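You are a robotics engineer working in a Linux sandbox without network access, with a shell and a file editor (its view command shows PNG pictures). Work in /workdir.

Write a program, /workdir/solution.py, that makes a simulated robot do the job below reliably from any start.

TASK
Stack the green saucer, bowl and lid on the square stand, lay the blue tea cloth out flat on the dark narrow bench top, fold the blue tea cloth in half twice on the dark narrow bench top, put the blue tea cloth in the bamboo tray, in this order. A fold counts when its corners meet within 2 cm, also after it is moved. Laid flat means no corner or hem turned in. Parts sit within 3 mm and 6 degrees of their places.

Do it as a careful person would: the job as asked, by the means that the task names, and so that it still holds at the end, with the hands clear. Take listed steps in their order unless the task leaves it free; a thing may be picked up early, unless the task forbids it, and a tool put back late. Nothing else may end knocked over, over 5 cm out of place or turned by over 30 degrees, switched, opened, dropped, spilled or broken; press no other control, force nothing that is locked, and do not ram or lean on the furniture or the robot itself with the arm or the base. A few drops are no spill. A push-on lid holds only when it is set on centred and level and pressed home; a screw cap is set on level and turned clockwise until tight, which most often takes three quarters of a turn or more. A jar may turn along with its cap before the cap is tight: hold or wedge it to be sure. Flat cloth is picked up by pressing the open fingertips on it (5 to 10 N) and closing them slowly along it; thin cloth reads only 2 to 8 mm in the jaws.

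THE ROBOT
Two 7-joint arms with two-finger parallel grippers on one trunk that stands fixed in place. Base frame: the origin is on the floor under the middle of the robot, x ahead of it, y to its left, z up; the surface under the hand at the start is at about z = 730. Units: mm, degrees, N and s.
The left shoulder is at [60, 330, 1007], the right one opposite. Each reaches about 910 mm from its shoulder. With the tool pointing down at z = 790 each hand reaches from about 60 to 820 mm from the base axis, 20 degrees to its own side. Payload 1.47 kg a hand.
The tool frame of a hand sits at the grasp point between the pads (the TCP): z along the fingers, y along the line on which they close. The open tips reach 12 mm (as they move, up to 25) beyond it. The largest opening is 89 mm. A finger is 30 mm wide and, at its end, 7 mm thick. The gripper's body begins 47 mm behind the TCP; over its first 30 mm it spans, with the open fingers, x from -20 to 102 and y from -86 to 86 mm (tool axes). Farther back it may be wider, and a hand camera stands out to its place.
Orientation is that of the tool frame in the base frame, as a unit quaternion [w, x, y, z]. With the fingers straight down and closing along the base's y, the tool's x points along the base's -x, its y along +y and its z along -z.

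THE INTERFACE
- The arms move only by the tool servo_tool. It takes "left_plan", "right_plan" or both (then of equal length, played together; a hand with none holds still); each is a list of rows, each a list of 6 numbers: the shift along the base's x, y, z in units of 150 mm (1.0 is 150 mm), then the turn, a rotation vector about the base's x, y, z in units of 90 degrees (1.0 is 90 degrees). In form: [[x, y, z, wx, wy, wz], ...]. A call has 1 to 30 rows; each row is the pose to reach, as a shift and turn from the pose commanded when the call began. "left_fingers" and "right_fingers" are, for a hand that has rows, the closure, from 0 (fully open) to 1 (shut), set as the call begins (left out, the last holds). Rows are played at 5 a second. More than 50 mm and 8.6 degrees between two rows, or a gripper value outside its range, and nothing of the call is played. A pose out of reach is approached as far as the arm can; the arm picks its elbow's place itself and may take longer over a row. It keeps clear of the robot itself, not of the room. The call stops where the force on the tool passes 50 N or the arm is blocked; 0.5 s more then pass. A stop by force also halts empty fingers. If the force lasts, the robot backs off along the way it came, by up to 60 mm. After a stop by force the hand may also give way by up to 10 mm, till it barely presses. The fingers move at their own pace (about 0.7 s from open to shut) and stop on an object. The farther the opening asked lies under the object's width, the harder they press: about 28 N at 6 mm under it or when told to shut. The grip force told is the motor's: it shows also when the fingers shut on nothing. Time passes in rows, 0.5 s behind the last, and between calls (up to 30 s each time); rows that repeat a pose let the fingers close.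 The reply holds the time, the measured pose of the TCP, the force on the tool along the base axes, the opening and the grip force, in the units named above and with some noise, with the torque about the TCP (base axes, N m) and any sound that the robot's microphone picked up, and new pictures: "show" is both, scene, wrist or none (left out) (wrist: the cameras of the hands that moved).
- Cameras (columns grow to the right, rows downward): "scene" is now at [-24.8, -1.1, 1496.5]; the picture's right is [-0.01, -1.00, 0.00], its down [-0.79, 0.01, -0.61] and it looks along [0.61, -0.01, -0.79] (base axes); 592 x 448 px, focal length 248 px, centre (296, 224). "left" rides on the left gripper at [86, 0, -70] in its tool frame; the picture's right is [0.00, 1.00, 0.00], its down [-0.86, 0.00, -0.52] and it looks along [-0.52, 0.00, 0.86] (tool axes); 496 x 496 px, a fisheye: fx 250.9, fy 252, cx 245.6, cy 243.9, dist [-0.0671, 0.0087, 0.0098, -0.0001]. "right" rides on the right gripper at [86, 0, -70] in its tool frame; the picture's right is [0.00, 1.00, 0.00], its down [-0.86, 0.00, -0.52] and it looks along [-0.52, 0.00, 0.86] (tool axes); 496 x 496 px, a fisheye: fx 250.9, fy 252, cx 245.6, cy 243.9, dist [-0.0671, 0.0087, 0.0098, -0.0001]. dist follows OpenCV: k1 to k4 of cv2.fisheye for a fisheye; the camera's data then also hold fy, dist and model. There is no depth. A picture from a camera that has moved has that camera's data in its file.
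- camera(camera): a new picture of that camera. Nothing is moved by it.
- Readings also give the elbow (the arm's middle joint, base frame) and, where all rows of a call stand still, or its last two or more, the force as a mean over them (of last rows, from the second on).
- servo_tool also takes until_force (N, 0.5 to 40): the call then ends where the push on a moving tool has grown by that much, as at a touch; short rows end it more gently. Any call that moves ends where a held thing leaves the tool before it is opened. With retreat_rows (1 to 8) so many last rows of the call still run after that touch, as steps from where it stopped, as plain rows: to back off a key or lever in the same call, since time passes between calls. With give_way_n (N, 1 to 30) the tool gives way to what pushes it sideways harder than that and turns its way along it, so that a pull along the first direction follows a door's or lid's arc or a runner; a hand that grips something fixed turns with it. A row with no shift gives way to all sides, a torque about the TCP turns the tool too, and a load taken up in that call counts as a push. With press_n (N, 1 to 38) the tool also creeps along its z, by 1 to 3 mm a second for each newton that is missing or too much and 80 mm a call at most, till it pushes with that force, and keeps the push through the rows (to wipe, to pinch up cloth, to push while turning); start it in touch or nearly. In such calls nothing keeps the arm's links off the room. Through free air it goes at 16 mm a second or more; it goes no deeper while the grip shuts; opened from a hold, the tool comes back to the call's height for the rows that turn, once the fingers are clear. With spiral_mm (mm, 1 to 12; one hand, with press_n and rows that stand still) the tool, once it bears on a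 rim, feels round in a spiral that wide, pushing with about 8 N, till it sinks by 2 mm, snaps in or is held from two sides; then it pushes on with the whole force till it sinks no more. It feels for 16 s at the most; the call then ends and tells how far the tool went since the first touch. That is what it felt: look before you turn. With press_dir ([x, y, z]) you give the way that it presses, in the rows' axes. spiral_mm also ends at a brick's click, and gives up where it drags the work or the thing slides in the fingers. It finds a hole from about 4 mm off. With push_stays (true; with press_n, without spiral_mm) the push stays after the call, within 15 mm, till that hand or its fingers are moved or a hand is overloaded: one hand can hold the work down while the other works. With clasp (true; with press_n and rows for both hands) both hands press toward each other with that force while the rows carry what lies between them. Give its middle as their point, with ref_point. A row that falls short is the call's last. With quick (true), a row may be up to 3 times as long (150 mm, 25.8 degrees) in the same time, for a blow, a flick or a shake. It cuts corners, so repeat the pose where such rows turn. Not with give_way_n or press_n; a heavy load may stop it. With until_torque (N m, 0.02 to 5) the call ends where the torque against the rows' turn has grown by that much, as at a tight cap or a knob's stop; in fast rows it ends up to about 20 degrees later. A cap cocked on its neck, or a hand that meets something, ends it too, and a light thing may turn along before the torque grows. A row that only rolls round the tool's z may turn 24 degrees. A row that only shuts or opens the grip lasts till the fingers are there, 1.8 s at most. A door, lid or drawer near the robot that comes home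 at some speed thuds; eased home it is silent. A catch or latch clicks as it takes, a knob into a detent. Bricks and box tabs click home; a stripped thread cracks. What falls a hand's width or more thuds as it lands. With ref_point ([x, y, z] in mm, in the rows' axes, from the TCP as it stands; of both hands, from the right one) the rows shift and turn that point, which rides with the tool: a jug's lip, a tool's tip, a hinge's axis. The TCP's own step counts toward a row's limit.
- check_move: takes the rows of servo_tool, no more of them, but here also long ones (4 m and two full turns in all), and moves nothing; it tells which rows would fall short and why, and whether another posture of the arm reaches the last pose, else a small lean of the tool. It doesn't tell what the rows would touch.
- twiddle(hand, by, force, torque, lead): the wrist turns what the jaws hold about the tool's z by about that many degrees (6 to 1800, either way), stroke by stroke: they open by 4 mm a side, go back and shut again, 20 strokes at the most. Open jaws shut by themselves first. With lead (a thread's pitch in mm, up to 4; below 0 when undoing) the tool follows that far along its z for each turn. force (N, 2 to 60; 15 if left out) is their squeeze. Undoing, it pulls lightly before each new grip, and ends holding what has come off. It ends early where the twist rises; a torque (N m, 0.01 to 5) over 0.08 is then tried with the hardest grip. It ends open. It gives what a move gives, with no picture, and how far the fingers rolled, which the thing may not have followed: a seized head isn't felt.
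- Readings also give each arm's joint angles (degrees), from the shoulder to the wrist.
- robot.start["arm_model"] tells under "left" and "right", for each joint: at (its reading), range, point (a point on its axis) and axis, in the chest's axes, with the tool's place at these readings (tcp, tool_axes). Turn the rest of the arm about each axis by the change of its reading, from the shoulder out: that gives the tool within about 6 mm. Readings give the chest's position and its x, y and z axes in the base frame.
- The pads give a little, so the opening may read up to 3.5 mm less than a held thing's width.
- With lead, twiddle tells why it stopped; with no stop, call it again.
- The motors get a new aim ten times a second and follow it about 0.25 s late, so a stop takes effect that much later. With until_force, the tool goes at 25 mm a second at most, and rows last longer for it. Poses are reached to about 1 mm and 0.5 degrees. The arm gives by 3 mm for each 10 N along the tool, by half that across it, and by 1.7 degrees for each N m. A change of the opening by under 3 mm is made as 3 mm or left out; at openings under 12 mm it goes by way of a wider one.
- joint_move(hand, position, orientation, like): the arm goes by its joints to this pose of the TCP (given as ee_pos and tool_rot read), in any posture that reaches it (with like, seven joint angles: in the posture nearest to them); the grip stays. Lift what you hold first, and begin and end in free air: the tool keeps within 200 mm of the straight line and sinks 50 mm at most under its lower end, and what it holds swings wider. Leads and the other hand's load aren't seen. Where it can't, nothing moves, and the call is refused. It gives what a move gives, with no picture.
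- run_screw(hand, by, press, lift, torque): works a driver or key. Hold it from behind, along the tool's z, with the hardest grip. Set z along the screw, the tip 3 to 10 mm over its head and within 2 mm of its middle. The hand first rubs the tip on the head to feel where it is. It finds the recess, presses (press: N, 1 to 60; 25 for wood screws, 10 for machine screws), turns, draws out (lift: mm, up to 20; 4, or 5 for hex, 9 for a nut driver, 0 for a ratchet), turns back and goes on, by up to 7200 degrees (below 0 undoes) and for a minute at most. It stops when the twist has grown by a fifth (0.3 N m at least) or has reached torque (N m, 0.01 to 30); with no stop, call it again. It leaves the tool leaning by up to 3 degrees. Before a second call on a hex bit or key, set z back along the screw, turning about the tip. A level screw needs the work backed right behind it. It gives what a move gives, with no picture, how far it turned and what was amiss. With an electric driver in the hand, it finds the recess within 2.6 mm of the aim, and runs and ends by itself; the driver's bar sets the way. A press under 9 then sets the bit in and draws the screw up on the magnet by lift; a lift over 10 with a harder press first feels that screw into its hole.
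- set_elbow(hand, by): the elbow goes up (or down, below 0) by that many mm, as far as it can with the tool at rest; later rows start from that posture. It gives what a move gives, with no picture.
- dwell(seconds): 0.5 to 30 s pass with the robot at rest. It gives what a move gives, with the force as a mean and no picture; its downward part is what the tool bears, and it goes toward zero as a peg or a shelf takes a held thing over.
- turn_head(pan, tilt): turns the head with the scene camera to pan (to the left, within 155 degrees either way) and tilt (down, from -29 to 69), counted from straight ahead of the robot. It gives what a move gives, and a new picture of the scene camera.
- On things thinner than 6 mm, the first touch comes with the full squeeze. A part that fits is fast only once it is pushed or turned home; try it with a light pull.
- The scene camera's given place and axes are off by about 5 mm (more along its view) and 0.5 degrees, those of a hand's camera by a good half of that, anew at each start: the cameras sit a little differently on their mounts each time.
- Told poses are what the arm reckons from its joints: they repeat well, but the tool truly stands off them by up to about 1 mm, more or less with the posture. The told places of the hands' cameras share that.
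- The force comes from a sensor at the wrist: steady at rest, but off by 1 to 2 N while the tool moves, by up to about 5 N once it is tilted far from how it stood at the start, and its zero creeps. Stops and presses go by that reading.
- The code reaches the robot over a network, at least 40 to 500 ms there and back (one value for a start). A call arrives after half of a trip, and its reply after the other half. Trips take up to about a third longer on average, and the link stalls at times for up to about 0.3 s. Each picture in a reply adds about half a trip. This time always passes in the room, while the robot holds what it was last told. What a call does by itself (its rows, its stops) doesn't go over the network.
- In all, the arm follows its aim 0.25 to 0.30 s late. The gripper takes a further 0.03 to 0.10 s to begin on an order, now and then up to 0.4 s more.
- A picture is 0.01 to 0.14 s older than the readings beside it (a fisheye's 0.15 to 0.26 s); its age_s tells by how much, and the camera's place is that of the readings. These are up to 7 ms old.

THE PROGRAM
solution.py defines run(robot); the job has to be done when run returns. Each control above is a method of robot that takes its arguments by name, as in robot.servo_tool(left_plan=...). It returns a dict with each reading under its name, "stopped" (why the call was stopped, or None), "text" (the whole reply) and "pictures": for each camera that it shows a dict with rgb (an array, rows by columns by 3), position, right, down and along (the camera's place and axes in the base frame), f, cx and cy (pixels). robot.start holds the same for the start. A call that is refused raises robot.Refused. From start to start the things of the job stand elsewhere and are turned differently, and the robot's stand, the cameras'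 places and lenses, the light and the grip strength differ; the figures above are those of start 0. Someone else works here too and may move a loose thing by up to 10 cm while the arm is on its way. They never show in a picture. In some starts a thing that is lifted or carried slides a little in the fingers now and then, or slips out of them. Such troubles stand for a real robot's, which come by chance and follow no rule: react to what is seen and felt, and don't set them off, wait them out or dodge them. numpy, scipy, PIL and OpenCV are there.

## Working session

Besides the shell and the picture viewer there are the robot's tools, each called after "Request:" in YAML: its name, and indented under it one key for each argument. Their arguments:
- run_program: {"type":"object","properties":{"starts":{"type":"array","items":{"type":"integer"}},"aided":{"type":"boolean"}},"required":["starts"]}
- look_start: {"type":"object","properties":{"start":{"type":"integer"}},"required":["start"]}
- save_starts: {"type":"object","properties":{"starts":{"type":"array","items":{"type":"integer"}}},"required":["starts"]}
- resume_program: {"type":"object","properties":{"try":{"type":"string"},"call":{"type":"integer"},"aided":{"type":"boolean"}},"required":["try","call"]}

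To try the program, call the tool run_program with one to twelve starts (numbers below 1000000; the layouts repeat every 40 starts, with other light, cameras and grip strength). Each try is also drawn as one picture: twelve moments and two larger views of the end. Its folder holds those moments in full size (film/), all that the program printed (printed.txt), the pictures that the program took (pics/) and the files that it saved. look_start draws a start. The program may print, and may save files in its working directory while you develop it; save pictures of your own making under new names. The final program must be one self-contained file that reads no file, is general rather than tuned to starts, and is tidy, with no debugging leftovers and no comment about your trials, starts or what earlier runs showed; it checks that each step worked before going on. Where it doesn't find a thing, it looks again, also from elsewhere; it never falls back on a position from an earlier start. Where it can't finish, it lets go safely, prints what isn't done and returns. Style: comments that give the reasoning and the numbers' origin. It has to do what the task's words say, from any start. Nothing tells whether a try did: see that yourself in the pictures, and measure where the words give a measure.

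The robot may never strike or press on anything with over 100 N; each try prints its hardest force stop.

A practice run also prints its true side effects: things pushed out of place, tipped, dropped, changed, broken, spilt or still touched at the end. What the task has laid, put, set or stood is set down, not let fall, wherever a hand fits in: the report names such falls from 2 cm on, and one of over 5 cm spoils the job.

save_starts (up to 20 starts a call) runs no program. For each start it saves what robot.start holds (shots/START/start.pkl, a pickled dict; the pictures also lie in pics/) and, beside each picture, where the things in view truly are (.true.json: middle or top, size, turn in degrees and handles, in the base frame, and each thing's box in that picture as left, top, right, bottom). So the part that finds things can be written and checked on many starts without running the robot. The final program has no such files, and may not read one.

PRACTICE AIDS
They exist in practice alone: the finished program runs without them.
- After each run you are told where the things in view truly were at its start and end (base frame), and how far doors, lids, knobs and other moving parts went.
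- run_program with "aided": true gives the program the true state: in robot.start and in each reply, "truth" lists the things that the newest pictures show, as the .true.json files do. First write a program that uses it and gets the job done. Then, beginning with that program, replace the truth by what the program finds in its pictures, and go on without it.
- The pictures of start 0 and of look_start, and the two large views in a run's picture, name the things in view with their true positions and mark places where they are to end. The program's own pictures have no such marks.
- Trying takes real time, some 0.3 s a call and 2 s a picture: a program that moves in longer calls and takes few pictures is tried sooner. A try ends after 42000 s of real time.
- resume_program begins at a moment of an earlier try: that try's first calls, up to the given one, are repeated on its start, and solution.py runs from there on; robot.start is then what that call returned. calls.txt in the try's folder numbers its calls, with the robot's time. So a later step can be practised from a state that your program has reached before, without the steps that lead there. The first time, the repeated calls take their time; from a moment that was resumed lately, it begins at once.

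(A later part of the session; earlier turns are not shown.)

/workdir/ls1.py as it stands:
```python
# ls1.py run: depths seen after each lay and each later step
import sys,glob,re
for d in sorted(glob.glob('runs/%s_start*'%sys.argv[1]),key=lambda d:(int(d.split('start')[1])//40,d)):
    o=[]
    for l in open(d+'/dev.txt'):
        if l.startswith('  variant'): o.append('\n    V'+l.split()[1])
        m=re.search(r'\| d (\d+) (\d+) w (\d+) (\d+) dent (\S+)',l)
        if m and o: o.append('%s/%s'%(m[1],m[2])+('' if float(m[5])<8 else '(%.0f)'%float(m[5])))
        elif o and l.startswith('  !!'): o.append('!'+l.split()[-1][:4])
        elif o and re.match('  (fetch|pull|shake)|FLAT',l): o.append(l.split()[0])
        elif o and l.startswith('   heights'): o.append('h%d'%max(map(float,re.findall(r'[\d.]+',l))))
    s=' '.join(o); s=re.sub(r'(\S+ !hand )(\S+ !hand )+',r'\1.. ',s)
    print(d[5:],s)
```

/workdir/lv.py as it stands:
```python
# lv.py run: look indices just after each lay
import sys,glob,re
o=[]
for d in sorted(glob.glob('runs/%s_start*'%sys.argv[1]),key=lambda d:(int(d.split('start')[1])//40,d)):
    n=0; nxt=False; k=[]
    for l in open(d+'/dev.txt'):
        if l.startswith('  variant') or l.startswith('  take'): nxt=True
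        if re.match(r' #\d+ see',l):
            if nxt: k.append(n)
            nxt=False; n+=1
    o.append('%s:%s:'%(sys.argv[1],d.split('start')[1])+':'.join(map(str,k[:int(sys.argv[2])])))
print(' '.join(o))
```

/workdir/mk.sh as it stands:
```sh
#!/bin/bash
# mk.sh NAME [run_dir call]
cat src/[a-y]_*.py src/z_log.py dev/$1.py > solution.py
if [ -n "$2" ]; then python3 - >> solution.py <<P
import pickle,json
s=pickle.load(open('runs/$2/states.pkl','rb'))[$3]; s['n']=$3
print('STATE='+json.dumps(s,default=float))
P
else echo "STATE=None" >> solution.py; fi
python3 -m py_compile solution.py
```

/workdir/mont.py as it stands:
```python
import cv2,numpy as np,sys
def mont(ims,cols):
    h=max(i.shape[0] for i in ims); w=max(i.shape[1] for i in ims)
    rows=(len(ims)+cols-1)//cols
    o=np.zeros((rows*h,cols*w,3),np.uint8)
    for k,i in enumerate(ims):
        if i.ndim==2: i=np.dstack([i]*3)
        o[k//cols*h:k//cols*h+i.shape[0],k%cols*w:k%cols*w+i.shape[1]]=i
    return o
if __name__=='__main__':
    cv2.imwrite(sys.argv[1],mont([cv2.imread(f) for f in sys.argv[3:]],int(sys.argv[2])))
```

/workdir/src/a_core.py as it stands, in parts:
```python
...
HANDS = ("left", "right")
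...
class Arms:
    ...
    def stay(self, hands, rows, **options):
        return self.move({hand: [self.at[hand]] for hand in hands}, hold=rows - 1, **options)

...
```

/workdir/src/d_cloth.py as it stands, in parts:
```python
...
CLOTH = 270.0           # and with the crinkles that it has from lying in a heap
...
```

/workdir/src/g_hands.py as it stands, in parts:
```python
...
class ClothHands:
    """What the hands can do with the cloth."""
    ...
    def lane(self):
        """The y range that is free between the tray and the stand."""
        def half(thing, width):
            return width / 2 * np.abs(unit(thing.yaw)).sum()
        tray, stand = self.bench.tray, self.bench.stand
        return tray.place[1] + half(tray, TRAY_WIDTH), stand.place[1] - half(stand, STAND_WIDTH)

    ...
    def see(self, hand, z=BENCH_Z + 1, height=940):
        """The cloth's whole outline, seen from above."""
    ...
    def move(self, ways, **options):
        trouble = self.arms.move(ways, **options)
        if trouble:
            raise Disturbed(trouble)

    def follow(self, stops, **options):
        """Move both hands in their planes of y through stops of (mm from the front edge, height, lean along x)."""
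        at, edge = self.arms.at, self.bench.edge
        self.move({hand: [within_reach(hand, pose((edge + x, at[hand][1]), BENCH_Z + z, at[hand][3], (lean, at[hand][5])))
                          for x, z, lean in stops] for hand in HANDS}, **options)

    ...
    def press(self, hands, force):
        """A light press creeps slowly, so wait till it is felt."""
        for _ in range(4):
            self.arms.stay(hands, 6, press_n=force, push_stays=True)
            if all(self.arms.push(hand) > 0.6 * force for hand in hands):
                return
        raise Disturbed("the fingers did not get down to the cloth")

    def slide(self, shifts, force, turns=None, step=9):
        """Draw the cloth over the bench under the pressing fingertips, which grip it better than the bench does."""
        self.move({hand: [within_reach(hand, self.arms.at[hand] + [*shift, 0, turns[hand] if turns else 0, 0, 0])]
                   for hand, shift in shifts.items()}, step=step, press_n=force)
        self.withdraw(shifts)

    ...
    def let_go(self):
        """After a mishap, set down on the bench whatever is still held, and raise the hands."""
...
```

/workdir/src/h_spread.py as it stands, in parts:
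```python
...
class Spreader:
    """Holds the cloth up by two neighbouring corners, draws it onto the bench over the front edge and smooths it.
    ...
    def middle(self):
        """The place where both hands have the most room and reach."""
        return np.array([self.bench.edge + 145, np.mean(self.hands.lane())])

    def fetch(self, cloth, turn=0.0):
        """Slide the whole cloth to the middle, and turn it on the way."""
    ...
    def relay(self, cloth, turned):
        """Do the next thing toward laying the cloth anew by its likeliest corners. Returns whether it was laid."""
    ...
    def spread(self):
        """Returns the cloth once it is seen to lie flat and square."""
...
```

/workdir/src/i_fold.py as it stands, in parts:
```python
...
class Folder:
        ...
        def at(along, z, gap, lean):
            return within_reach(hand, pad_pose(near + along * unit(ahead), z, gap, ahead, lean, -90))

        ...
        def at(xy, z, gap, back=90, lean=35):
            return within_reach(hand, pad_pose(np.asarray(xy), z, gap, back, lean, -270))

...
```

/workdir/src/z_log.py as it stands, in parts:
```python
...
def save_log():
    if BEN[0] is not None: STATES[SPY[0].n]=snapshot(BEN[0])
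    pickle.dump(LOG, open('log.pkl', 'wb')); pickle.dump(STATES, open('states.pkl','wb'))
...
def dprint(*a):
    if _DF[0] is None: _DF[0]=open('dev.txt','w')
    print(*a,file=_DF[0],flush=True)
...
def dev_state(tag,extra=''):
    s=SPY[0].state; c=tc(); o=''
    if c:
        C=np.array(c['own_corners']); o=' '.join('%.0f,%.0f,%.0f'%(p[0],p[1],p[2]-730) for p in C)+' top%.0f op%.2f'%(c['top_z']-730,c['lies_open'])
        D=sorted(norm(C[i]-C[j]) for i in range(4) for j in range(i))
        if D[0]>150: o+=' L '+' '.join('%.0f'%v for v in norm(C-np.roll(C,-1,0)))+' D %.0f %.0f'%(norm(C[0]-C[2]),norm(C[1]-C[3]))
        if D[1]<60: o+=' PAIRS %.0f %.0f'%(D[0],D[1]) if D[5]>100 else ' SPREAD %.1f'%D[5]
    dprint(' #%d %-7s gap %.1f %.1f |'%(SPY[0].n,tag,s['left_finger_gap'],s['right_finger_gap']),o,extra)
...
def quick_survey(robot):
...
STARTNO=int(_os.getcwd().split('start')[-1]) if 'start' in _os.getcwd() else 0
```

```bash
cd /workdir; cat > dev/l1.py <<'E'
MAXLAYS=3
def ending(self,v):
    H=self.hands; A=self.arms; e=self.bench.edge
    H.follow([(-15,CLOTH,0)],step=25,hold=3)
    H.follow([(-15,110,0),(72,64,20)],step=20)
    down=[(68,46,20),(35,11,20)]
    def to(x): return {h:(e+x-A.at[h][0],0) for h in HANDS}
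    def draw(x,f): H.move({h:[A.at[h]+[*s,0,0,0,0]] for h,s in to(x).items()},step=9,press_n=f,push_stays=True)
    if v==0:
        H.follow(down,step=5); H.follow([(120,10,20),(125,7,0)],step=8,hold=1); H.press(HANDS,4); A.stay(HANDS,5,gap=48,press_n=4); f=3
    if v==1:
        H.follow(down+[(50,11,20),(55,7,0)],step=5,hold=1); H.press(HANDS,4); draw(125,4); A.stay(HANDS,5,gap=48,press_n=4); f=3
    if v==2:
        H.follow(down+[(50,11,20),(55,7,0)],step=5,hold=1); H.press(HANDS,4); draw(205,4); A.stay(HANDS,5,gap=48,press_n=4); f=3
    if v==3:
        H.follow(down+[(75,11,20),(80,7,0)],step=5,hold=1); H.press(HANDS,8); A.stay(HANDS,5,gap=44,press_n=8); f=4
    dev_state('opened')
    H.slide(to(250),f)
    H.expected=np.array([self.bench.edge+150,np.mean(H.lane())])
def run(robot):
    t0=_time.time()
    robot,B=quick_survey(robot)
    H=ClothHands(B); S=Spreader(H); V=[STARTNO//40%4]
    def lay(self): dprint('  variant',V[0]); ending(self,V[0])
    Spreader.lay=lay
    dprint('STACKED #%d edge %.0f lane %.0f %.0f'%(robot.n,B.edge,*H.lane()))
    try:
        cloth=S.spread(); dprint('FLAT')
        if robot.n<130: S.tried=[]; S.relay(cloth,False); H.see('left')
    except (Failed,Disturbed) as e: print('FAILED',e)
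    finally: dev_state('END','real %.0f'%(_time.time()-t0)); save_log()
E
./mk.sh l1
```

```text
(no output)
```

Request:
run_program:
  starts: [19,59,99,139,9,49,89,129,25,65,105,145]
  aided: true

```text
start 19: the program ran to its end; ended at 286 s after 124 calls; force stops 0; side effects: none; picture: runs/071_start19/film.png
truly, at the start (base frame, mm): square brewing stand middle [527.0, 270.0, 737.0], turned 154.0 degrees; green saucer middle [593.0, 427.0, 739.0], turned -41.0 degrees; brewing bowl middle [472.0, 437.0, 753.0], turned -167.0 degrees; brewing bowl lid middle [387.0, 337.0, 743.0], turned -55.0 degrees; blue tea cloth middle [616.0, 57.0, 747.0], its own corners [[601.0, 7.0, 731.0], [590.0, 117.0, 731.0], [721.0, 119.0, 731.0], [605.0, -67.0, 731.0]], 33% lying open; dark narrow bench top top [574.0, -215.0, 730.0], turned -90.0 degrees; cloth tray top [550.0, -205.0, 735.0], turned -90.0 degrees; bamboo tray middle [550.0, -205.0, 739.0], turned -90.0 degrees; upper lantern storey middle [460.0, -405.0, 750.0], turned -90.0 degrees
truly, at the end (base frame, mm): square brewing stand middle [527.0, 270.0, 737.0], turned 154.0 degrees; green saucer middle [593.0, 427.0, 739.0], turned -41.0 degrees; brewing bowl middle [472.0, 437.0, 753.0], turned -167.0 degrees; brewing bowl lid middle [387.0, 337.0, 743.0], turned -55.0 degrees; blue tea cloth middle [537.0, 49.0, 732.0], its own corners [[380.0, -63.0, 732.0], [441.0, 208.0, 731.0], [661.0, 168.0, 731.0], [654.0, -97.0, 731.0]], 90% lying open; dark narrow bench top top [574.0, -215.0, 730.0], turned -90.0 degrees; cloth tray top [550.0, -205.0, 735.0], turned -90.0 degrees; upper lantern storey middle [460.0, -405.0, 750.0], turned -90.0 degrees; lantern floor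 middle [460.0, -505.0, 745.0], turned -90.0 degrees; large lantern roof middle [585.0, -450.0, 753.0], turned -90.0 degrees; bamboo tray middle [550.0, -205.0, 739.0], turned -90.0 degrees; frog finial middle [450.0, -620.0, 746.0], turned -90.0 degrees; finished pagoda lantern middle [728.0, -480.0, 869.0], turned -90.0 degrees; lantern plinth middle [590.0, -630.0, 748.0], turned -90.0 degrees; red candle middle [460.0, -740.0, 742.0], turned -90.0 degrees

start 59: the program ran to its end; ended at 269 s after 117 calls; force stops 0; side effects: none; picture: runs/071_start59/film.png
truly, at the start (base frame, mm): square brewing stand middle [527.0, 270.0, 737.0], turned 154.0 degrees; green saucer middle [593.0, 427.0, 739.0], turned -41.0 degrees; brewing bowl middle [472.0, 437.0, 753.0], turned -167.0 degrees; brewing bowl lid middle [387.0, 337.0, 743.0], turned -55.0 degrees; blue tea cloth middle [616.0, 56.0, 747.0], its own corners [[601.0, 6.0, 731.0], [590.0, 117.0, 731.0], [721.0, 118.0, 731.0], [605.0, -68.0, 731.0]], 33% lying open; dark narrow bench top top [574.0, -215.0, 730.0], turned -90.0 degrees; cloth tray top [550.0, -205.0, 735.0], turned -90.0 degrees; bamboo tray middle [550.0, -205.0, 739.0], turned -90.0 degrees
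truly, at the end (base frame, mm): square brewing stand middle [527.0, 270.0, 737.0], turned 154.0 degrees; green saucer middle [593.0, 427.0, 739.0], turned -41.0 degrees; brewing bowl middle [472.0, 437.0, 753.0], turned -167.0 degrees; brewing bowl lid middle [387.0, 337.0, 743.0], turned -55.0 degrees; blue tea cloth middle [519.0, 42.0, 731.0], its own corners [[376.0, -91.0, 731.0], [390.0, 185.0, 732.0], [664.0, 170.0, 731.0], [652.0, -97.0, 731.0]], 100% lying open; dark narrow bench top top [574.0, -215.0, 730.0], turned -90.0 degrees; cloth tray top [550.0, -205.0, 735.0], turned -90.0 degrees; upper lantern storey middle [460.0, -405.0, 750.0], turned -90.0 degrees; lantern floor middle [460.0, -505.0, 745.0], turned -90.0 degrees; large lantern roof middle [585.0, -450.0, 753.0], turned -90.0 degrees; bamboo tray middle [550.0, -205.0, 739.0], turned -90.0 degrees; frog finial middle [450.0, -620.0, 746.0], turned -90.0 degrees; finished pagoda lantern middle [727.0, -480.0, 869.0], turned -90.0 degrees; lantern plinth middle [589.0, -630.0, 748.0], turned -90.0 degrees; red candle middle [460.0, -740.0, 742.0], turned -90.0 degrees

start 99: the program ran to its end; ended at 236 s after 102 calls; force stops 0; side effects: none; picture: runs/071_start99/film.png
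truly, at the start (base frame, mm): square brewing stand middle [527.0, 270.0, 737.0], turned 154.0 degrees; green saucer middle [593.0, 427.0, 739.0], turned -41.0 degrees; brewing bowl middle [472.0, 437.0, 753.0], turned -167.0 degrees; brewing bowl lid middle [387.0, 337.0, 743.0], turned -55.0 degrees; blue tea cloth middle [616.0, 56.0, 747.0], its own corners [[601.0, 6.0, 731.0], [590.0, 117.0, 731.0], [721.0, 118.0, 731.0], [605.0, -68.0, 731.0]], 33% lying open; dark narrow bench top top [574.0, -215.0, 730.0], turned -90.0 degrees; cloth tray top [550.0, -205.0, 735.0], turned -90.0 degrees; bamboo tray middle [550.0, -205.0, 739.0], turned -90.0 degrees; lotus bud middle [477.0, 762.0, 796.0], turned -90.0 degrees; small pink petal middle [338.0, 747.0, 769.0], turned 0.0 degrees; upper lantern storey middle [460.0, -405.0, 750.0], turned -90.0 degrees
truly, at the end (base frame, mm): square brewing stand middle [527.0, 270.0, 737.0], turned 154.0 degrees; green saucer middle [593.0, 427.0, 739.0], turned -41.0 degrees; brewing bowl middle [472.0, 437.0, 753.0], turned -167.0 degrees; brewing bowl lid middle [387.0, 337.0, 743.0], turned -55.0 degrees; blue tea cloth middle [521.0, 33.0, 731.0], its own corners [[389.0, -110.0, 731.0], [382.0, 164.0, 731.0], [656.0, 172.0, 731.0], [665.0, -96.0, 731.0]], 99% lying open; dark narrow bench top top [574.0, -215.0, 730.0], turned -90.0 degrees; cloth tray top [550.0, -205.0, 735.0], turned -90.0 degrees; upper lantern storey middle [460.0, -405.0, 750.0], turned -90.0 degrees; lantern floor middle [460.0, -505.0, 745.0], turned -90.0 degrees; large lantern roof middle [585.0, -450.0, 753.0], turned -90.0 degrees; bamboo tray middle [550.0, -205.0, 739.0], turned -90.0 degrees; frog finial middle [450.0, -620.0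, 746.0], turned -90.0 degrees; finished pagoda lantern middle [727.0, -480.0, 869.0], turned -90.0 degrees; lantern plinth middle [589.0, -630.0, 748.0], turned -90.0 degrees; red candle middle [460.0, -740.0, 742.0], turned -90.0 degrees

start 139: the program ran to its end; ended at 329 s after 134 calls; force stops 0; side effects: none; picture: runs/071_start139/film.png
truly, at the start (base frame, mm): square brewing stand middle [527.0, 270.0, 737.0], turned 154.0 degrees; green saucer middle [593.0, 427.0, 739.0], turned -41.0 degrees; brewing bowl middle [472.0, 437.0, 753.0], turned -167.0 degrees; brewing bowl lid middle [387.0, 337.0, 743.0], turned -55.0 degrees; blue tea cloth middle [616.0, 57.0, 747.0], its own corners [[601.0, 7.0, 731.0], [590.0, 117.0, 731.0], [721.0, 119.0, 731.0], [605.0, -67.0, 731.0]], 33% lying open; dark narrow bench top top [574.0, -215.0, 730.0], turned -90.0 degrees; cloth tray top [550.0, -205.0, 735.0], turned -90.0 degrees; bamboo tray middle [550.0, -205.0, 739.0], turned -90.0 degrees; upper lantern storey middle [460.0, -405.0, 750.0], turned -90.0 degrees
truly, at the end (base frame, mm): square brewing stand middle [527.0, 270.0, 737.0], turned 154.0 degrees; green saucer middle [593.0, 427.0, 739.0], turned -41.0 degrees; brewing bowl middle [472.0, 437.0, 753.0], turned -167.0 degrees; brewing bowl lid middle [387.0, 337.0, 743.0], turned -55.0 degrees; blue tea cloth middle [533.0, 40.0, 731.0], its own corners [[665.0, -99.0, 731.0], [398.0, -92.0, 731.0], [399.0, 179.0, 731.0], [671.0, 176.0, 731.0]], 99% lying open; dark narrow bench top top [574.0, -215.0, 730.0], turned -90.0 degrees; cloth tray top [550.0, -205.0, 735.0], turned -90.0 degrees; upper lantern storey middle [460.0, -405.0, 750.0], turned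 -90.0 degrees; lantern floor middle [460.0, -505.0, 745.0], turned -90.0 degrees; large lantern roof middle [585.0, -450.0, 753.0], turned -90.0 degrees; bamboo tray middle [550.0, -205.0, 739.0], turned -90.0 degrees; frog finial middle [450.0, -620.0, 746.0], turned -90.0 degrees; finished pagoda lantern middle [728.0, -480.0, 869.0], turned -90.0 degrees; lantern plinth middle [590.0, -630.0, 748.0], turned -90.0 degrees; red candle middle [460.0, -740.0, 742.0], turned -90.0 degrees

start 9: the program ran to its end; ended at 326 s after 136 calls; force stops 0; side effects: none; picture: runs/071_start9/film.png
truly, at the start (base frame, mm): square brewing stand middle [678.0, 211.0, 737.0], turned 95.0 degrees; green saucer middle [724.0, 374.0, 739.0], turned -124.0 degrees; brewing bowl middle [523.0, 362.0, 753.0], turned 172.0 degrees; brewing bowl lid middle [522.0, 214.0, 743.0], turned 133.0 degrees; blue tea cloth middle [675.0, 5.0, 747.0], its own corners [[670.0, -41.0, 731.0], [666.0, 62.0, 731.0], [746.0, 94.0, 731.0], [693.0, -123.0, 731.0]], 31% lying open; dark narrow bench top top [624.0, -265.0, 730.0], turned -90.0 degrees; cloth tray top [600.0, -255.0, 735.0], turned -90.0 degrees; bamboo tray middle [600.0, -255.0, 739.0], turned -90.0 degrees; upper lantern storey middle [510.0, -455.0, 750.0], turned -90.0 degrees
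truly, at the end (base frame, mm): square brewing stand middle [678.0, 211.0, 737.0], turned 95.0 degrees; green saucer middle [724.0, 374.0, 739.0], turned -124.0 degrees; brewing bowl middle [523.0, 362.0, 753.0], turned 172.0 degrees; brewing bowl lid middle [522.0, 214.0, 743.0], turned 133.0 degrees; blue tea cloth middle [569.0, 2.0, 732.0], its own corners [[444.0, 151.0, 731.0], [705.0, 107.0, 733.0], [698.0, -140.0, 731.0], [424.0, -125.0, 731.0]], 96% lying open; dark narrow bench top top [624.0, -265.0, 730.0], turned -90.0 degrees; cloth tray top [600.0, -255.0, 735.0], turned -90.0 degrees; upper lantern storey middle [510.0, -455.0, 750.0], turned -90.0 degrees; lantern floor middle [510.0, -555.0, 745.0], turned -90.0 degrees; bamboo tray middle [600.0, -255.0, 739.0], turned -90.0 degrees; large lantern roof middle [635.0, -500.0, 753.0], turned -90.0 degrees; frog finial middle [500.0, -670.0, 746.0], turned -90.0 degrees; finished pagoda lantern middle [778.0, -530.0, 869.0], turned -90.0 degrees

start 49: the program ran to its end; ended at 335 s after 149 calls; force stops 0; side effects: none; picture: runs/071_start49/film.png
truly, at the start (base frame, mm): square brewing stand middle [678.0, 211.0, 737.0], turned 95.0 degrees; green saucer middle [724.0, 374.0, 739.0], turned -124.0 degrees; brewing bowl middle [523.0, 362.0, 753.0], turned 172.0 degrees; brewing bowl lid middle [522.0, 214.0, 743.0], turned 133.0 degrees; blue tea cloth middle [675.0, 5.0, 747.0], its own corners [[670.0, -41.0, 731.0], [666.0, 62.0, 731.0], [746.0, 94.0, 731.0], [693.0, -123.0, 731.0]], 31% lying open; dark narrow bench top top [624.0, -265.0, 730.0], turned -90.0 degrees; cloth tray top [600.0, -255.0, 735.0], turned -90.0 degrees; bamboo tray middle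 [600.0, -255.0, 739.0], turned -90.0 degrees; upper lantern storey middle [510.0, -455.0, 750.0], turned -90.0 degrees
truly, at the end (base frame, mm): square brewing stand middle [678.0, 211.0, 737.0], turned 95.0 degrees; green saucer middle [724.0, 374.0, 739.0], turned -124.0 degrees; brewing bowl middle [523.0, 362.0, 753.0], turned 172.0 degrees; brewing bowl lid middle [522.0, 214.0, 743.0], turned 133.0 degrees; blue tea cloth middle [630.0, -2.0, 732.0], its own corners [[714.0, -140.0, 731.0], [516.0, -139.0, 731.0], [516.0, 136.0, 731.0], [714.0, 133.0, 731.0]], 73% lying open; dark narrow bench top top [624.0, -265.0, 730.0], turned -90.0 degrees; cloth tray top [600.0, -255.0, 735.0], turned -90.0 degrees; upper lantern storey middle [510.0, -455.0, 750.0], turned -90.0 degrees; lantern floor middle [510.0, -555.0, 745.0], turned -90.0 degrees; bamboo tray middle [600.0, -255.0, 739.0], turned -90.0 degrees; large lantern roof middle [635.0, -500.0, 753.0], turned -90.0 degrees; frog finial middle [500.0, -670.0, 746.0], turned -90.0 degrees; finished pagoda lantern middle [778.0, -530.0, 869.0], turned -90.0 degrees

start 89: the program ran to its end; ended at 374 s after 156 calls; force stops 0; side effects: none; picture: runs/071_start89/film.png
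truly, at the start (base frame, mm): square brewing stand middle [678.0, 211.0, 737.0], turned 95.0 degrees; green saucer middle [724.0, 374.0, 739.0], turned -124.0 degrees; brewing bowl middle [523.0, 362.0, 753.0], turned 172.0 degrees; brewing bowl lid middle [522.0, 214.0, 743.0], turned 133.0 degrees; blue tea cloth middle [675.0, 5.0, 747.0], its own corners [[670.0, -41.0, 731.0], [666.0, 62.0, 731.0], [746.0, 94.0, 731.0], [693.0, -123.0, 731.0]], 31% lying open; dark narrow bench top top [624.0, -265.0, 730.0], turned -90.0 degrees; cloth tray top [600.0, -255.0, 735.0], turned -90.0 degrees; bamboo tray middle [600.0, -255.0, 739.0], turned -90.0 degrees; upper lantern storey middle [510.0, -455.0, 750.0], turned -90.0 degrees
truly, at the end (base frame, mm): square brewing stand middle [678.0, 211.0, 737.0], turned 95.0 degrees; green saucer middle [724.0, 374.0, 739.0], turned -124.0 degrees; brewing bowl middle [523.0, 362.0, 753.0], turned 172.0 degrees; brewing bowl lid middle [522.0, 214.0, 743.0], turned 133.0 degrees; blue tea cloth middle [565.0, -8.0, 731.0], its own corners [[701.0, -147.0, 732.0], [427.0, -143.0, 731.0], [428.0, 131.0, 731.0], [704.0, 128.0, 731.0]], 99% lying open; dark narrow bench top top [624.0, -265.0, 730.0], turned -90.0 degrees; cloth tray top [600.0, -255.0, 735.0], turned -90.0 degrees; upper lantern storey middle [510.0, -455.0, 750.0], turned -90.0 degrees; lantern floor middle [510.0, -555.0, 745.0], turned -90.0 degrees; bamboo tray middle [600.0, -255.0, 739.0], turned -90.0 degrees; large lantern roof middle [635.0, -500.0, 753.0], turned -90.0 degrees; frog finial middle [500.0, -670.0, 746.0], turned -90.0 degrees; finished pagoda lantern middle [778.0, -530.0, 869.0], turned -90.0 degrees

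start 129: the program ran to its end; ended at 337 s after 134 calls; force stops 0; side effects: none; picture: runs/071_start129/film.png
truly, at the start (base frame, mm): square brewing stand middle [678.0, 211.0, 737.0], turned 95.0 degrees; green saucer middle [724.0, 373.0, 739.0], turned -124.0 degrees; brewing bowl middle [523.0, 362.0, 753.0], turned 172.0 degrees; brewing bowl lid middle [522.0, 214.0, 743.0], turned 133.0 degrees; blue tea cloth middle [675.0, 5.0, 747.0], its own corners [[670.0, -41.0, 731.0], [666.0, 62.0, 731.0], [746.0, 94.0, 731.0], [693.0, -123.0, 731.0]], 31% lying open; dark narrow bench top top [624.0, -265.0, 730.0], turned -90.0 degrees; cloth tray top [600.0, -255.0, 735.0], turned -90.0 degrees; bamboo tray middle [600.0, -255.0, 739.0], turned -90.0 degrees
truly, at the end (base frame, mm): square brewing stand middle [678.0, 211.0, 737.0], turned 95.0 degrees; green saucer middle [724.0, 373.0, 739.0], turned -124.0 degrees; brewing bowl middle [523.0, 362.0, 753.0], turned 172.0 degrees; brewing bowl lid middle [522.0, 214.0, 743.0], turned 133.0 degrees; blue tea cloth middle [560.0, -7.0, 731.0], its own corners [[424.0, 132.0, 731.0], [699.0, 124.0, 732.0], [697.0, -143.0, 731.0], [421.0, -140.0, 731.0]], 99% lying open; dark narrow bench top top [624.0, -265.0, 730.0], turned -90.0 degrees; cloth tray top [600.0, -255.0, 735.0], turned -90.0 degrees; upper lantern storey middle [510.0, -455.0, 750.0], turned -90.0 degrees; lantern floor middle [510.0, -555.0, 745.0], turned -90.0 degrees; bamboo tray middle [600.0, -255.0, 739.0], turned -90.0 degrees; large lantern roof middle [635.0, -500.0, 753.0], turned -90.0 degrees; frog finial middle [500.0, -670.0, 746.0], turned -90.0 degrees; finished pagoda lantern middle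 [777.0, -530.0, 869.0], turned -90.0 degrees

start 25: the program ran to its end; ended at 337 s after 148 calls; force stops 0; side effects: none; picture: runs/071_start25/film.png
truly, at the start (base frame, mm): square brewing stand middle [643.0, 291.0, 737.0], turned -74.0 degrees; green saucer middle [651.0, 436.0, 739.0], turned 49.0 degrees; brewing bowl middle [482.0, 400.0, 753.0], turned 155.0 degrees; brewing bowl lid middle [401.0, 215.0, 743.0], turned 89.0 degrees; blue tea cloth middle [575.0, 66.0, 747.0], its own corners [[541.0, 10.0, 731.0], [537.0, 121.0, 731.0], [647.0, 158.0, 731.0], [604.0, -65.0, 731.0]], 35% lying open; dark narrow bench top top [574.0, -215.0, 730.0], turned -90.0 degrees; cloth tray top [550.0, -205.0, 735.0], turned -90.0 degrees; bamboo tray middle [550.0, -205.0, 739.0], turned -90.0 degrees; upper lantern storey middle [460.0, -405.0, 750.0], turned -90.0 degrees
truly, at the end (base frame, mm): square brewing stand middle [643.0, 291.0, 737.0], turned -74.0 degrees; green saucer middle [651.0, 436.0, 739.0], turned 49.0 degrees; brewing bowl middle [482.0, 400.0, 753.0], turned 155.0 degrees; brewing bowl lid middle [401.0, 215.0, 743.0], turned 89.0 degrees; blue tea cloth middle [575.0, 48.0, 732.0], its own corners [[665.0, -84.0, 731.0], [472.0, -98.0, 731.0], [440.0, 174.0, 731.0], [669.0, 183.0, 731.0]], 77% lying open; dark narrow bench top top [574.0, -215.0, 730.0], turned -90.0 degrees; cloth tray top [550.0, -205.0, 735.0], turned -90.0 degrees; upper lantern storey middle [460.0, -405.0, 750.0], turned -90.0 degrees; lantern floor middle [460.0, -505.0, 745.0], turned -90.0 degrees; large lantern roof middle [585.0, -450.0, 753.0], turned -90.0 degrees; bamboo tray middle [550.0, -205.0, 739.0], turned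 -90.0 degrees; frog finial middle [450.0, -620.0, 746.0], turned -90.0 degrees; finished pagoda lantern middle [728.0, -480.0, 869.0], turned -90.0 degrees; lantern plinth middle [590.0, -630.0, 748.0], turned -90.0 degrees; red candle middle [460.0, -740.0, 742.0], turned -90.0 degrees

start 65: the program ran to its end; ended at 292 s after 124 calls; force stops 0; side effects: none; picture: runs/071_start65/film.png
truly, at the start (base frame, mm): square brewing stand middle [643.0, 291.0, 737.0], turned -74.0 degrees; green saucer middle [651.0, 435.0, 739.0], turned 49.0 degrees; brewing bowl middle [482.0, 400.0, 753.0], turned 155.0 degrees; brewing bowl lid middle [401.0, 215.0, 743.0], turned 89.0 degrees; blue tea cloth middle [575.0, 66.0, 747.0], its own corners [[541.0, 10.0, 731.0], [537.0, 121.0, 731.0], [647.0, 158.0, 731.0], [604.0, -65.0, 731.0]], 35% lying open; dark narrow bench top top [574.0, -215.0, 730.0], turned -90.0 degrees; cloth tray top [550.0, -205.0, 735.0], turned -90.0 degrees; bamboo tray middle [550.0, -205.0, 739.0], turned -90.0 degrees; lotus bud middle [477.0, 762.0, 796.0], turned -90.0 degrees
truly, at the end (base frame, mm): square brewing stand middle [643.0, 291.0, 737.0], turned -74.0 degrees; green saucer middle [651.0, 435.0, 739.0], turned 49.0 degrees; brewing bowl middle [482.0, 400.0, 753.0], turned 155.0 degrees; brewing bowl lid middle [401.0, 218.0, 743.0], turned 91.0 degrees; blue tea cloth middle [580.0, 46.0, 732.0], its own corners [[662.0, -87.0, 731.0], [466.0, -90.0, 731.0], [464.0, 185.0, 731.0], [663.0, 184.0, 731.0]], 75% lying open; dark narrow bench top top [574.0, -215.0, 730.0], turned -90.0 degrees; cloth tray top [550.0, -205.0, 735.0], turned -90.0 degrees; upper lantern storey middle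 [460.0, -405.0, 750.0], turned -90.0 degrees; lantern floor middle [460.0, -505.0, 745.0], turned -90.0 degrees; large lantern roof middle [585.0, -450.0, 753.0], turned -90.0 degrees; bamboo tray middle [550.0, -205.0, 739.0], turned -90.0 degrees; frog finial middle [450.0, -620.0, 746.0], turned -90.0 degrees; finished pagoda lantern middle [727.0, -480.0, 869.0], turned -90.0 degrees; lantern plinth middle [589.0, -630.0, 748.0], turned -90.0 degrees; red candle middle [460.0, -740.0, 742.0], turned -90.0 degrees

start 105: the program ran to its end; ended at 237 s after 102 calls; force stops 0; side effects: none; picture: runs/071_start105/film.png
truly, at the start (base frame, mm): square brewing stand middle [643.0, 291.0, 737.0], turned -74.0 degrees; green saucer middle [651.0, 436.0, 739.0], turned 49.0 degrees; brewing bowl middle [482.0, 400.0, 753.0], turned 155.0 degrees; brewing bowl lid middle [401.0, 215.0, 743.0], turned 89.0 degrees; blue tea cloth middle [575.0, 66.0, 747.0], its own corners [[541.0, 10.0, 731.0], [537.0, 121.0, 731.0], [647.0, 158.0, 731.0], [604.0, -65.0, 731.0]], 35% lying open; dark narrow bench top top [574.0, -215.0, 730.0], turned -90.0 degrees; cloth tray top [550.0, -205.0, 735.0], turned -90.0 degrees; small pink petal middle [338.0, 747.0, 769.0], turned 0.0 degrees; lotus bud middle [477.0, 763.0, 796.0], turned -90.0 degrees; small pink petal middle [338.0, 815.0, 769.0], turned 0.0 degrees; small pink petal middle [408.0, 781.0, 769.0], turned 0.0 degrees; small pink petal middle [408.0, 849.0, 769.0], turned 0.0 degrees; petal rack middle [403.0, 815.0, 740.0], turned -90.0 degrees; small pink petal middle [338.0, 883.0, 769.0], turned 0.0 degrees; bamboo tray middle [550.0, -205.0, 739.0], turned -90.0 degrees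; seed pod middle [478.0, 875.0, 771.0], turned 90.0 degrees
truly, at the end (base frame, mm): square brewing stand middle [643.0, 291.0, 737.0], turned -74.0 degrees; green saucer middle [651.0, 436.0, 739.0], turned 49.0 degrees; brewing bowl middle [482.0, 400.0, 753.0], turned 155.0 degrees; brewing bowl lid middle [401.0, 215.0, 743.0], turned 89.0 degrees; blue tea cloth middle [509.0, 49.0, 731.0], its own corners [[371.0, -88.0, 731.0], [378.0, 183.0, 731.0], [651.0, 184.0, 731.0], [644.0, -81.0, 731.0]], 98% lying open; dark narrow bench top top [574.0, -215.0, 730.0], turned -90.0 degrees; cloth tray top [550.0, -205.0, 735.0], turned -90.0 degrees; upper lantern storey middle [460.0, -405.0, 750.0], turned -90.0 degrees; lantern floor middle [460.0, -505.0, 745.0], turned -90.0 degrees; large lantern roof middle [585.0, -450.0, 753.0], turned -90.0 degrees; bamboo tray middle [550.0, -205.0, 739.0], turned -90.0 degrees; frog finial middle [450.0, -620.0, 746.0], turned -90.0 degrees; finished pagoda lantern middle [728.0, -480.0, 869.0], turned -90.0 degrees; lantern plinth middle [590.0, -630.0, 748.0], turned -90.0 degrees; red candle middle [460.0, -740.0, 742.0], turned -90.0 degrees

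start 145: the program ran to its end; ended at 350 s after 154 calls; force stops 0; side effects: none; picture: runs/071_start145/film.png
truly, at the start (base frame, mm): square brewing stand middle [643.0, 291.0, 737.0], turned -74.0 degrees; green saucer middle [651.0, 436.0, 739.0], turned 49.0 degrees; brewing bowl middle [482.0, 400.0, 753.0], turned 155.0 degrees; brewing bowl lid middle [401.0, 215.0, 743.0], turned 89.0 degrees; blue tea cloth middle [575.0, 66.0, 747.0], its own corners [[541.0, 10.0, 731.0], [537.0, 121.0, 731.0], [647.0, 158.0, 731.0], [604.0, -65.0, 731.0]], 35% lying open; dark narrow bench top top [574.0, -215.0, 730.0], turned -90.0 degrees; cloth tray top [550.0, -205.0, 735.0], turned -90.0 degrees; small pink petal middle [338.0, 747.0, 769.0], turned 0.0 degrees; lotus bud middle [477.0, 763.0, 796.0], turned -90.0 degrees; small pink petal middle [338.0, 815.0, 769.0], turned 0.0 degrees; small pink petal middle [408.0, 781.0, 769.0], turned 0.0 degrees; small pink petal middle [408.0, 849.0, 769.0], turned 0.0 degrees; petal rack middle [403.0, 815.0, 740.0], turned -90.0 degrees; small pink petal middle [338.0, 883.0, 769.0], turned 0.0 degrees; bamboo tray middle [550.0, -205.0, 739.0], turned -90.0 degrees; seed pod middle [478.0, 875.0, 771.0], turned 90.0 degrees
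truly, at the end (base frame, mm): square brewing stand middle [643.0, 291.0, 737.0], turned -74.0 degrees; green saucer middle [651.0, 436.0, 739.0], turned 49.0 degrees; brewing bowl middle [482.0, 400.0, 753.0], turned 155.0 degrees; brewing bowl lid middle [401.0, 215.0, 743.0], turned 89.0 degrees; blue tea cloth middle [574.0, 67.0, 732.0], its own corners [[674.0, -82.0, 731.0], [425.0, -32.0, 731.0], [490.0, 227.0, 731.0], [681.0, 186.0, 731.0]], 83% lying open; dark narrow bench top top [574.0, -215.0, 730.0], turned -90.0 degrees; cloth tray top [550.0, -205.0, 735.0], turned -90.0 degrees; upper lantern storey middle [460.0, -405.0, 750.0], turned -90.0 degrees; lantern floor middle [460.0, -505.0, 745.0], turned -90.0 degrees; large lantern roof middle [585.0, -450.0, 753.0], turned -90.0 degrees; bamboo tray middle [550.0, -205.0, 739.0], turned -90.0 degrees; frog finial middle [450.0, -620.0, 746.0], turned -90.0 degrees; finished pagoda lantern middle [728.0, -480.0, 869.0], turned -90.0 degrees; lantern plinth middle [590.0, -630.0, 748.0], turned -90.0 degrees; red candle middle [460.0, -740.0, 742.0], turned -90.0 degrees
FAILED dev bound
```

```bash
cd /workdir; python3 ls1.py 071; python3 hv.py 6 260 $(python3 lv.py 071 2)
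```

```text
071_start19 
    V0 281/270(14) 277/279 280/278 281/282 h4 FLAT 
    V0 227/276(10)
071_start25 
    V0 280/280(11) 
    V0 224/205(10) 273/246(9) fetch 275/272(8) 278/278 h6 FLAT 
    V0 231/202(11)
071_start9 
    V0 267/283(9) 
    V0 266/248(9) fetch 269/263(9) 274/276 h4 FLAT 
    V0 261/285(14)
071_start49 
    V1 245/285(18) 
    V1 263/283(8) 279/277 277/278 276/280 h5 FLAT 
    V1 203/201
071_start59 
    V1 279/281 280/280 279/280 h3 FLAT 
    V1 282/281
071_start65 
    V1 258/288(12) 
    V1 281/278(8) 281/279 h9 FLAT 
    V1 205/204(9)
071_start105 
    V2 279/282(12) 279/282(8) h4 FLAT 
    V2 283/275
071_start89 
    V2 265/276(10) 
    V2 210/231(10) 267/277(10) fetch 270/274 272/278 277/277 274/281 h5 FLAT
071_start99 
    V2 278/281 278/281 h4 FLAT 
    V2 282/280
071_start129 
    V3 283/255(9) 
    V3 274/277 276/277 277/278 h4 FLAT 
    V3 277/280
071_start139 
    V3 279/281 
    V3 207/204 fetch 208/225(9) 208/271(17) fetch 261/284(8) 283/275 h4 FLAT
071_start145 
    V3 282/274(11) 
    V3 202/206(9) fetch 207/219(12) 206/216(9) fetch 208/219(11) 
    V3 203/203 fetch 207/224(10) 203/268(20)
```

View /workdir/v/a.png

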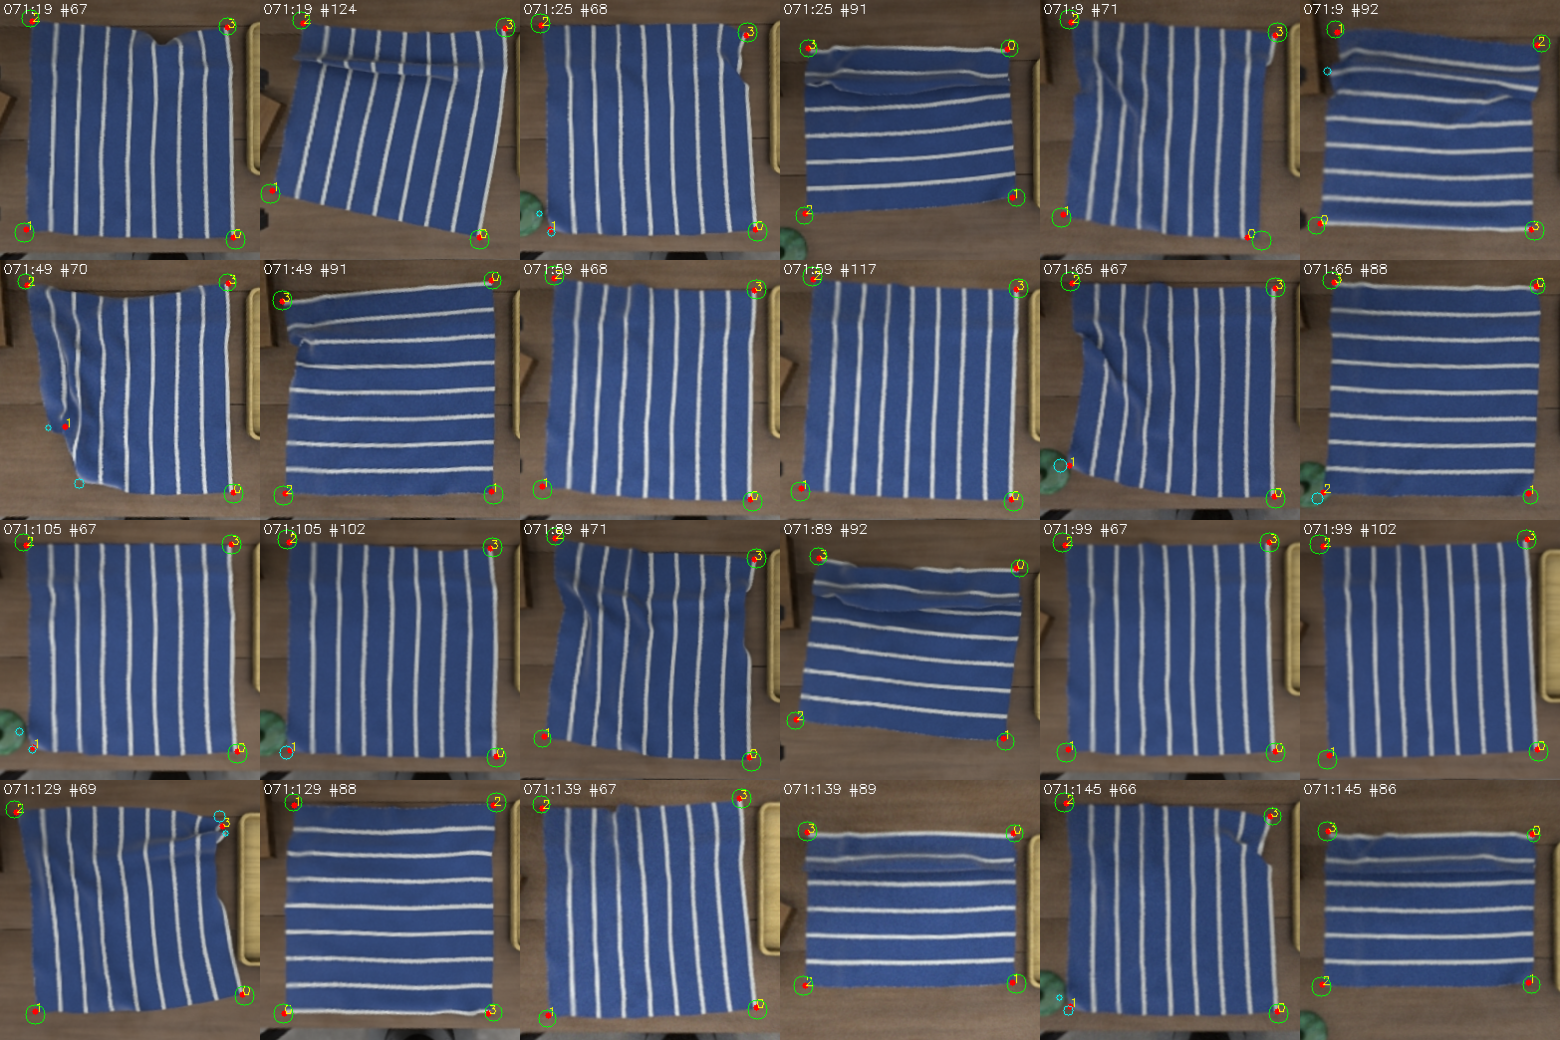

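```bash
cd /workdir; cat > dev/l1.py <<'E'
MAXLAYS=3
def ending(self,v):
    H=self.hands; A=self.arms; e=self.bench.edge
    x,lean=[(40,0),(40,20),(25,0),(55,0)][v]
    H.follow([(-15,CLOTH,0)],step=25,hold=3)
    H.follow([(-15,110,0),(x,62,lean)],step=20)
    def to(x): return {h:(e+x-A.at[h][0],0) for h in HANDS}
    def draw(x,f): H.move({h:[A.at[h]+[*s,0,0,0,0]] for h,s in to(x).items()},step=9,press_n=f,push_stays=True)
    H.follow([(x-4,46,lean),(x-37,11,lean),(45,11,lean),(50,7,0)],step=5,hold=1); H.press(HANDS,4); draw(205,4); A.stay(HANDS,5,gap=48,press_n=4)
    dev_state('opened')
    H.slide(to(250),3)
    H.expected=np.array([self.bench.edge+150,np.mean(H.lane())])
def run(robot):
    t0=_time.time()
    robot,B=quick_survey(robot)
    H=ClothHands(B); S=Spreader(H); V=[STARTNO//40%4]; n=[0]
    def lay(self): dprint('  variant',V[0]); n[0]+=1; ending(self,V[0])
    Spreader.lay=lay
    dprint('STACKED #%d edge %.0f lane %.0f %.0f'%(robot.n,B.edge,*H.lane()))
    try:
        for _ in range(14):
            cloth=H.see('left')
            if n[0]==5: break
            S.tried=[]
            try:
                if np.abs(cloth.middle-S.middle()).max()>70: S.fetch(cloth)
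                else: S.relay(cloth,n[0]%2==1)
            except Disturbed as e: dprint('  !!',e); H.let_go()
    except (Failed,Disturbed) as e: print('FAILED',e)
    finally: dev_state('END','real %.0f'%(_time.time()-t0)); save_log()
E
./mk.sh l1
```

```text
(no output)
```

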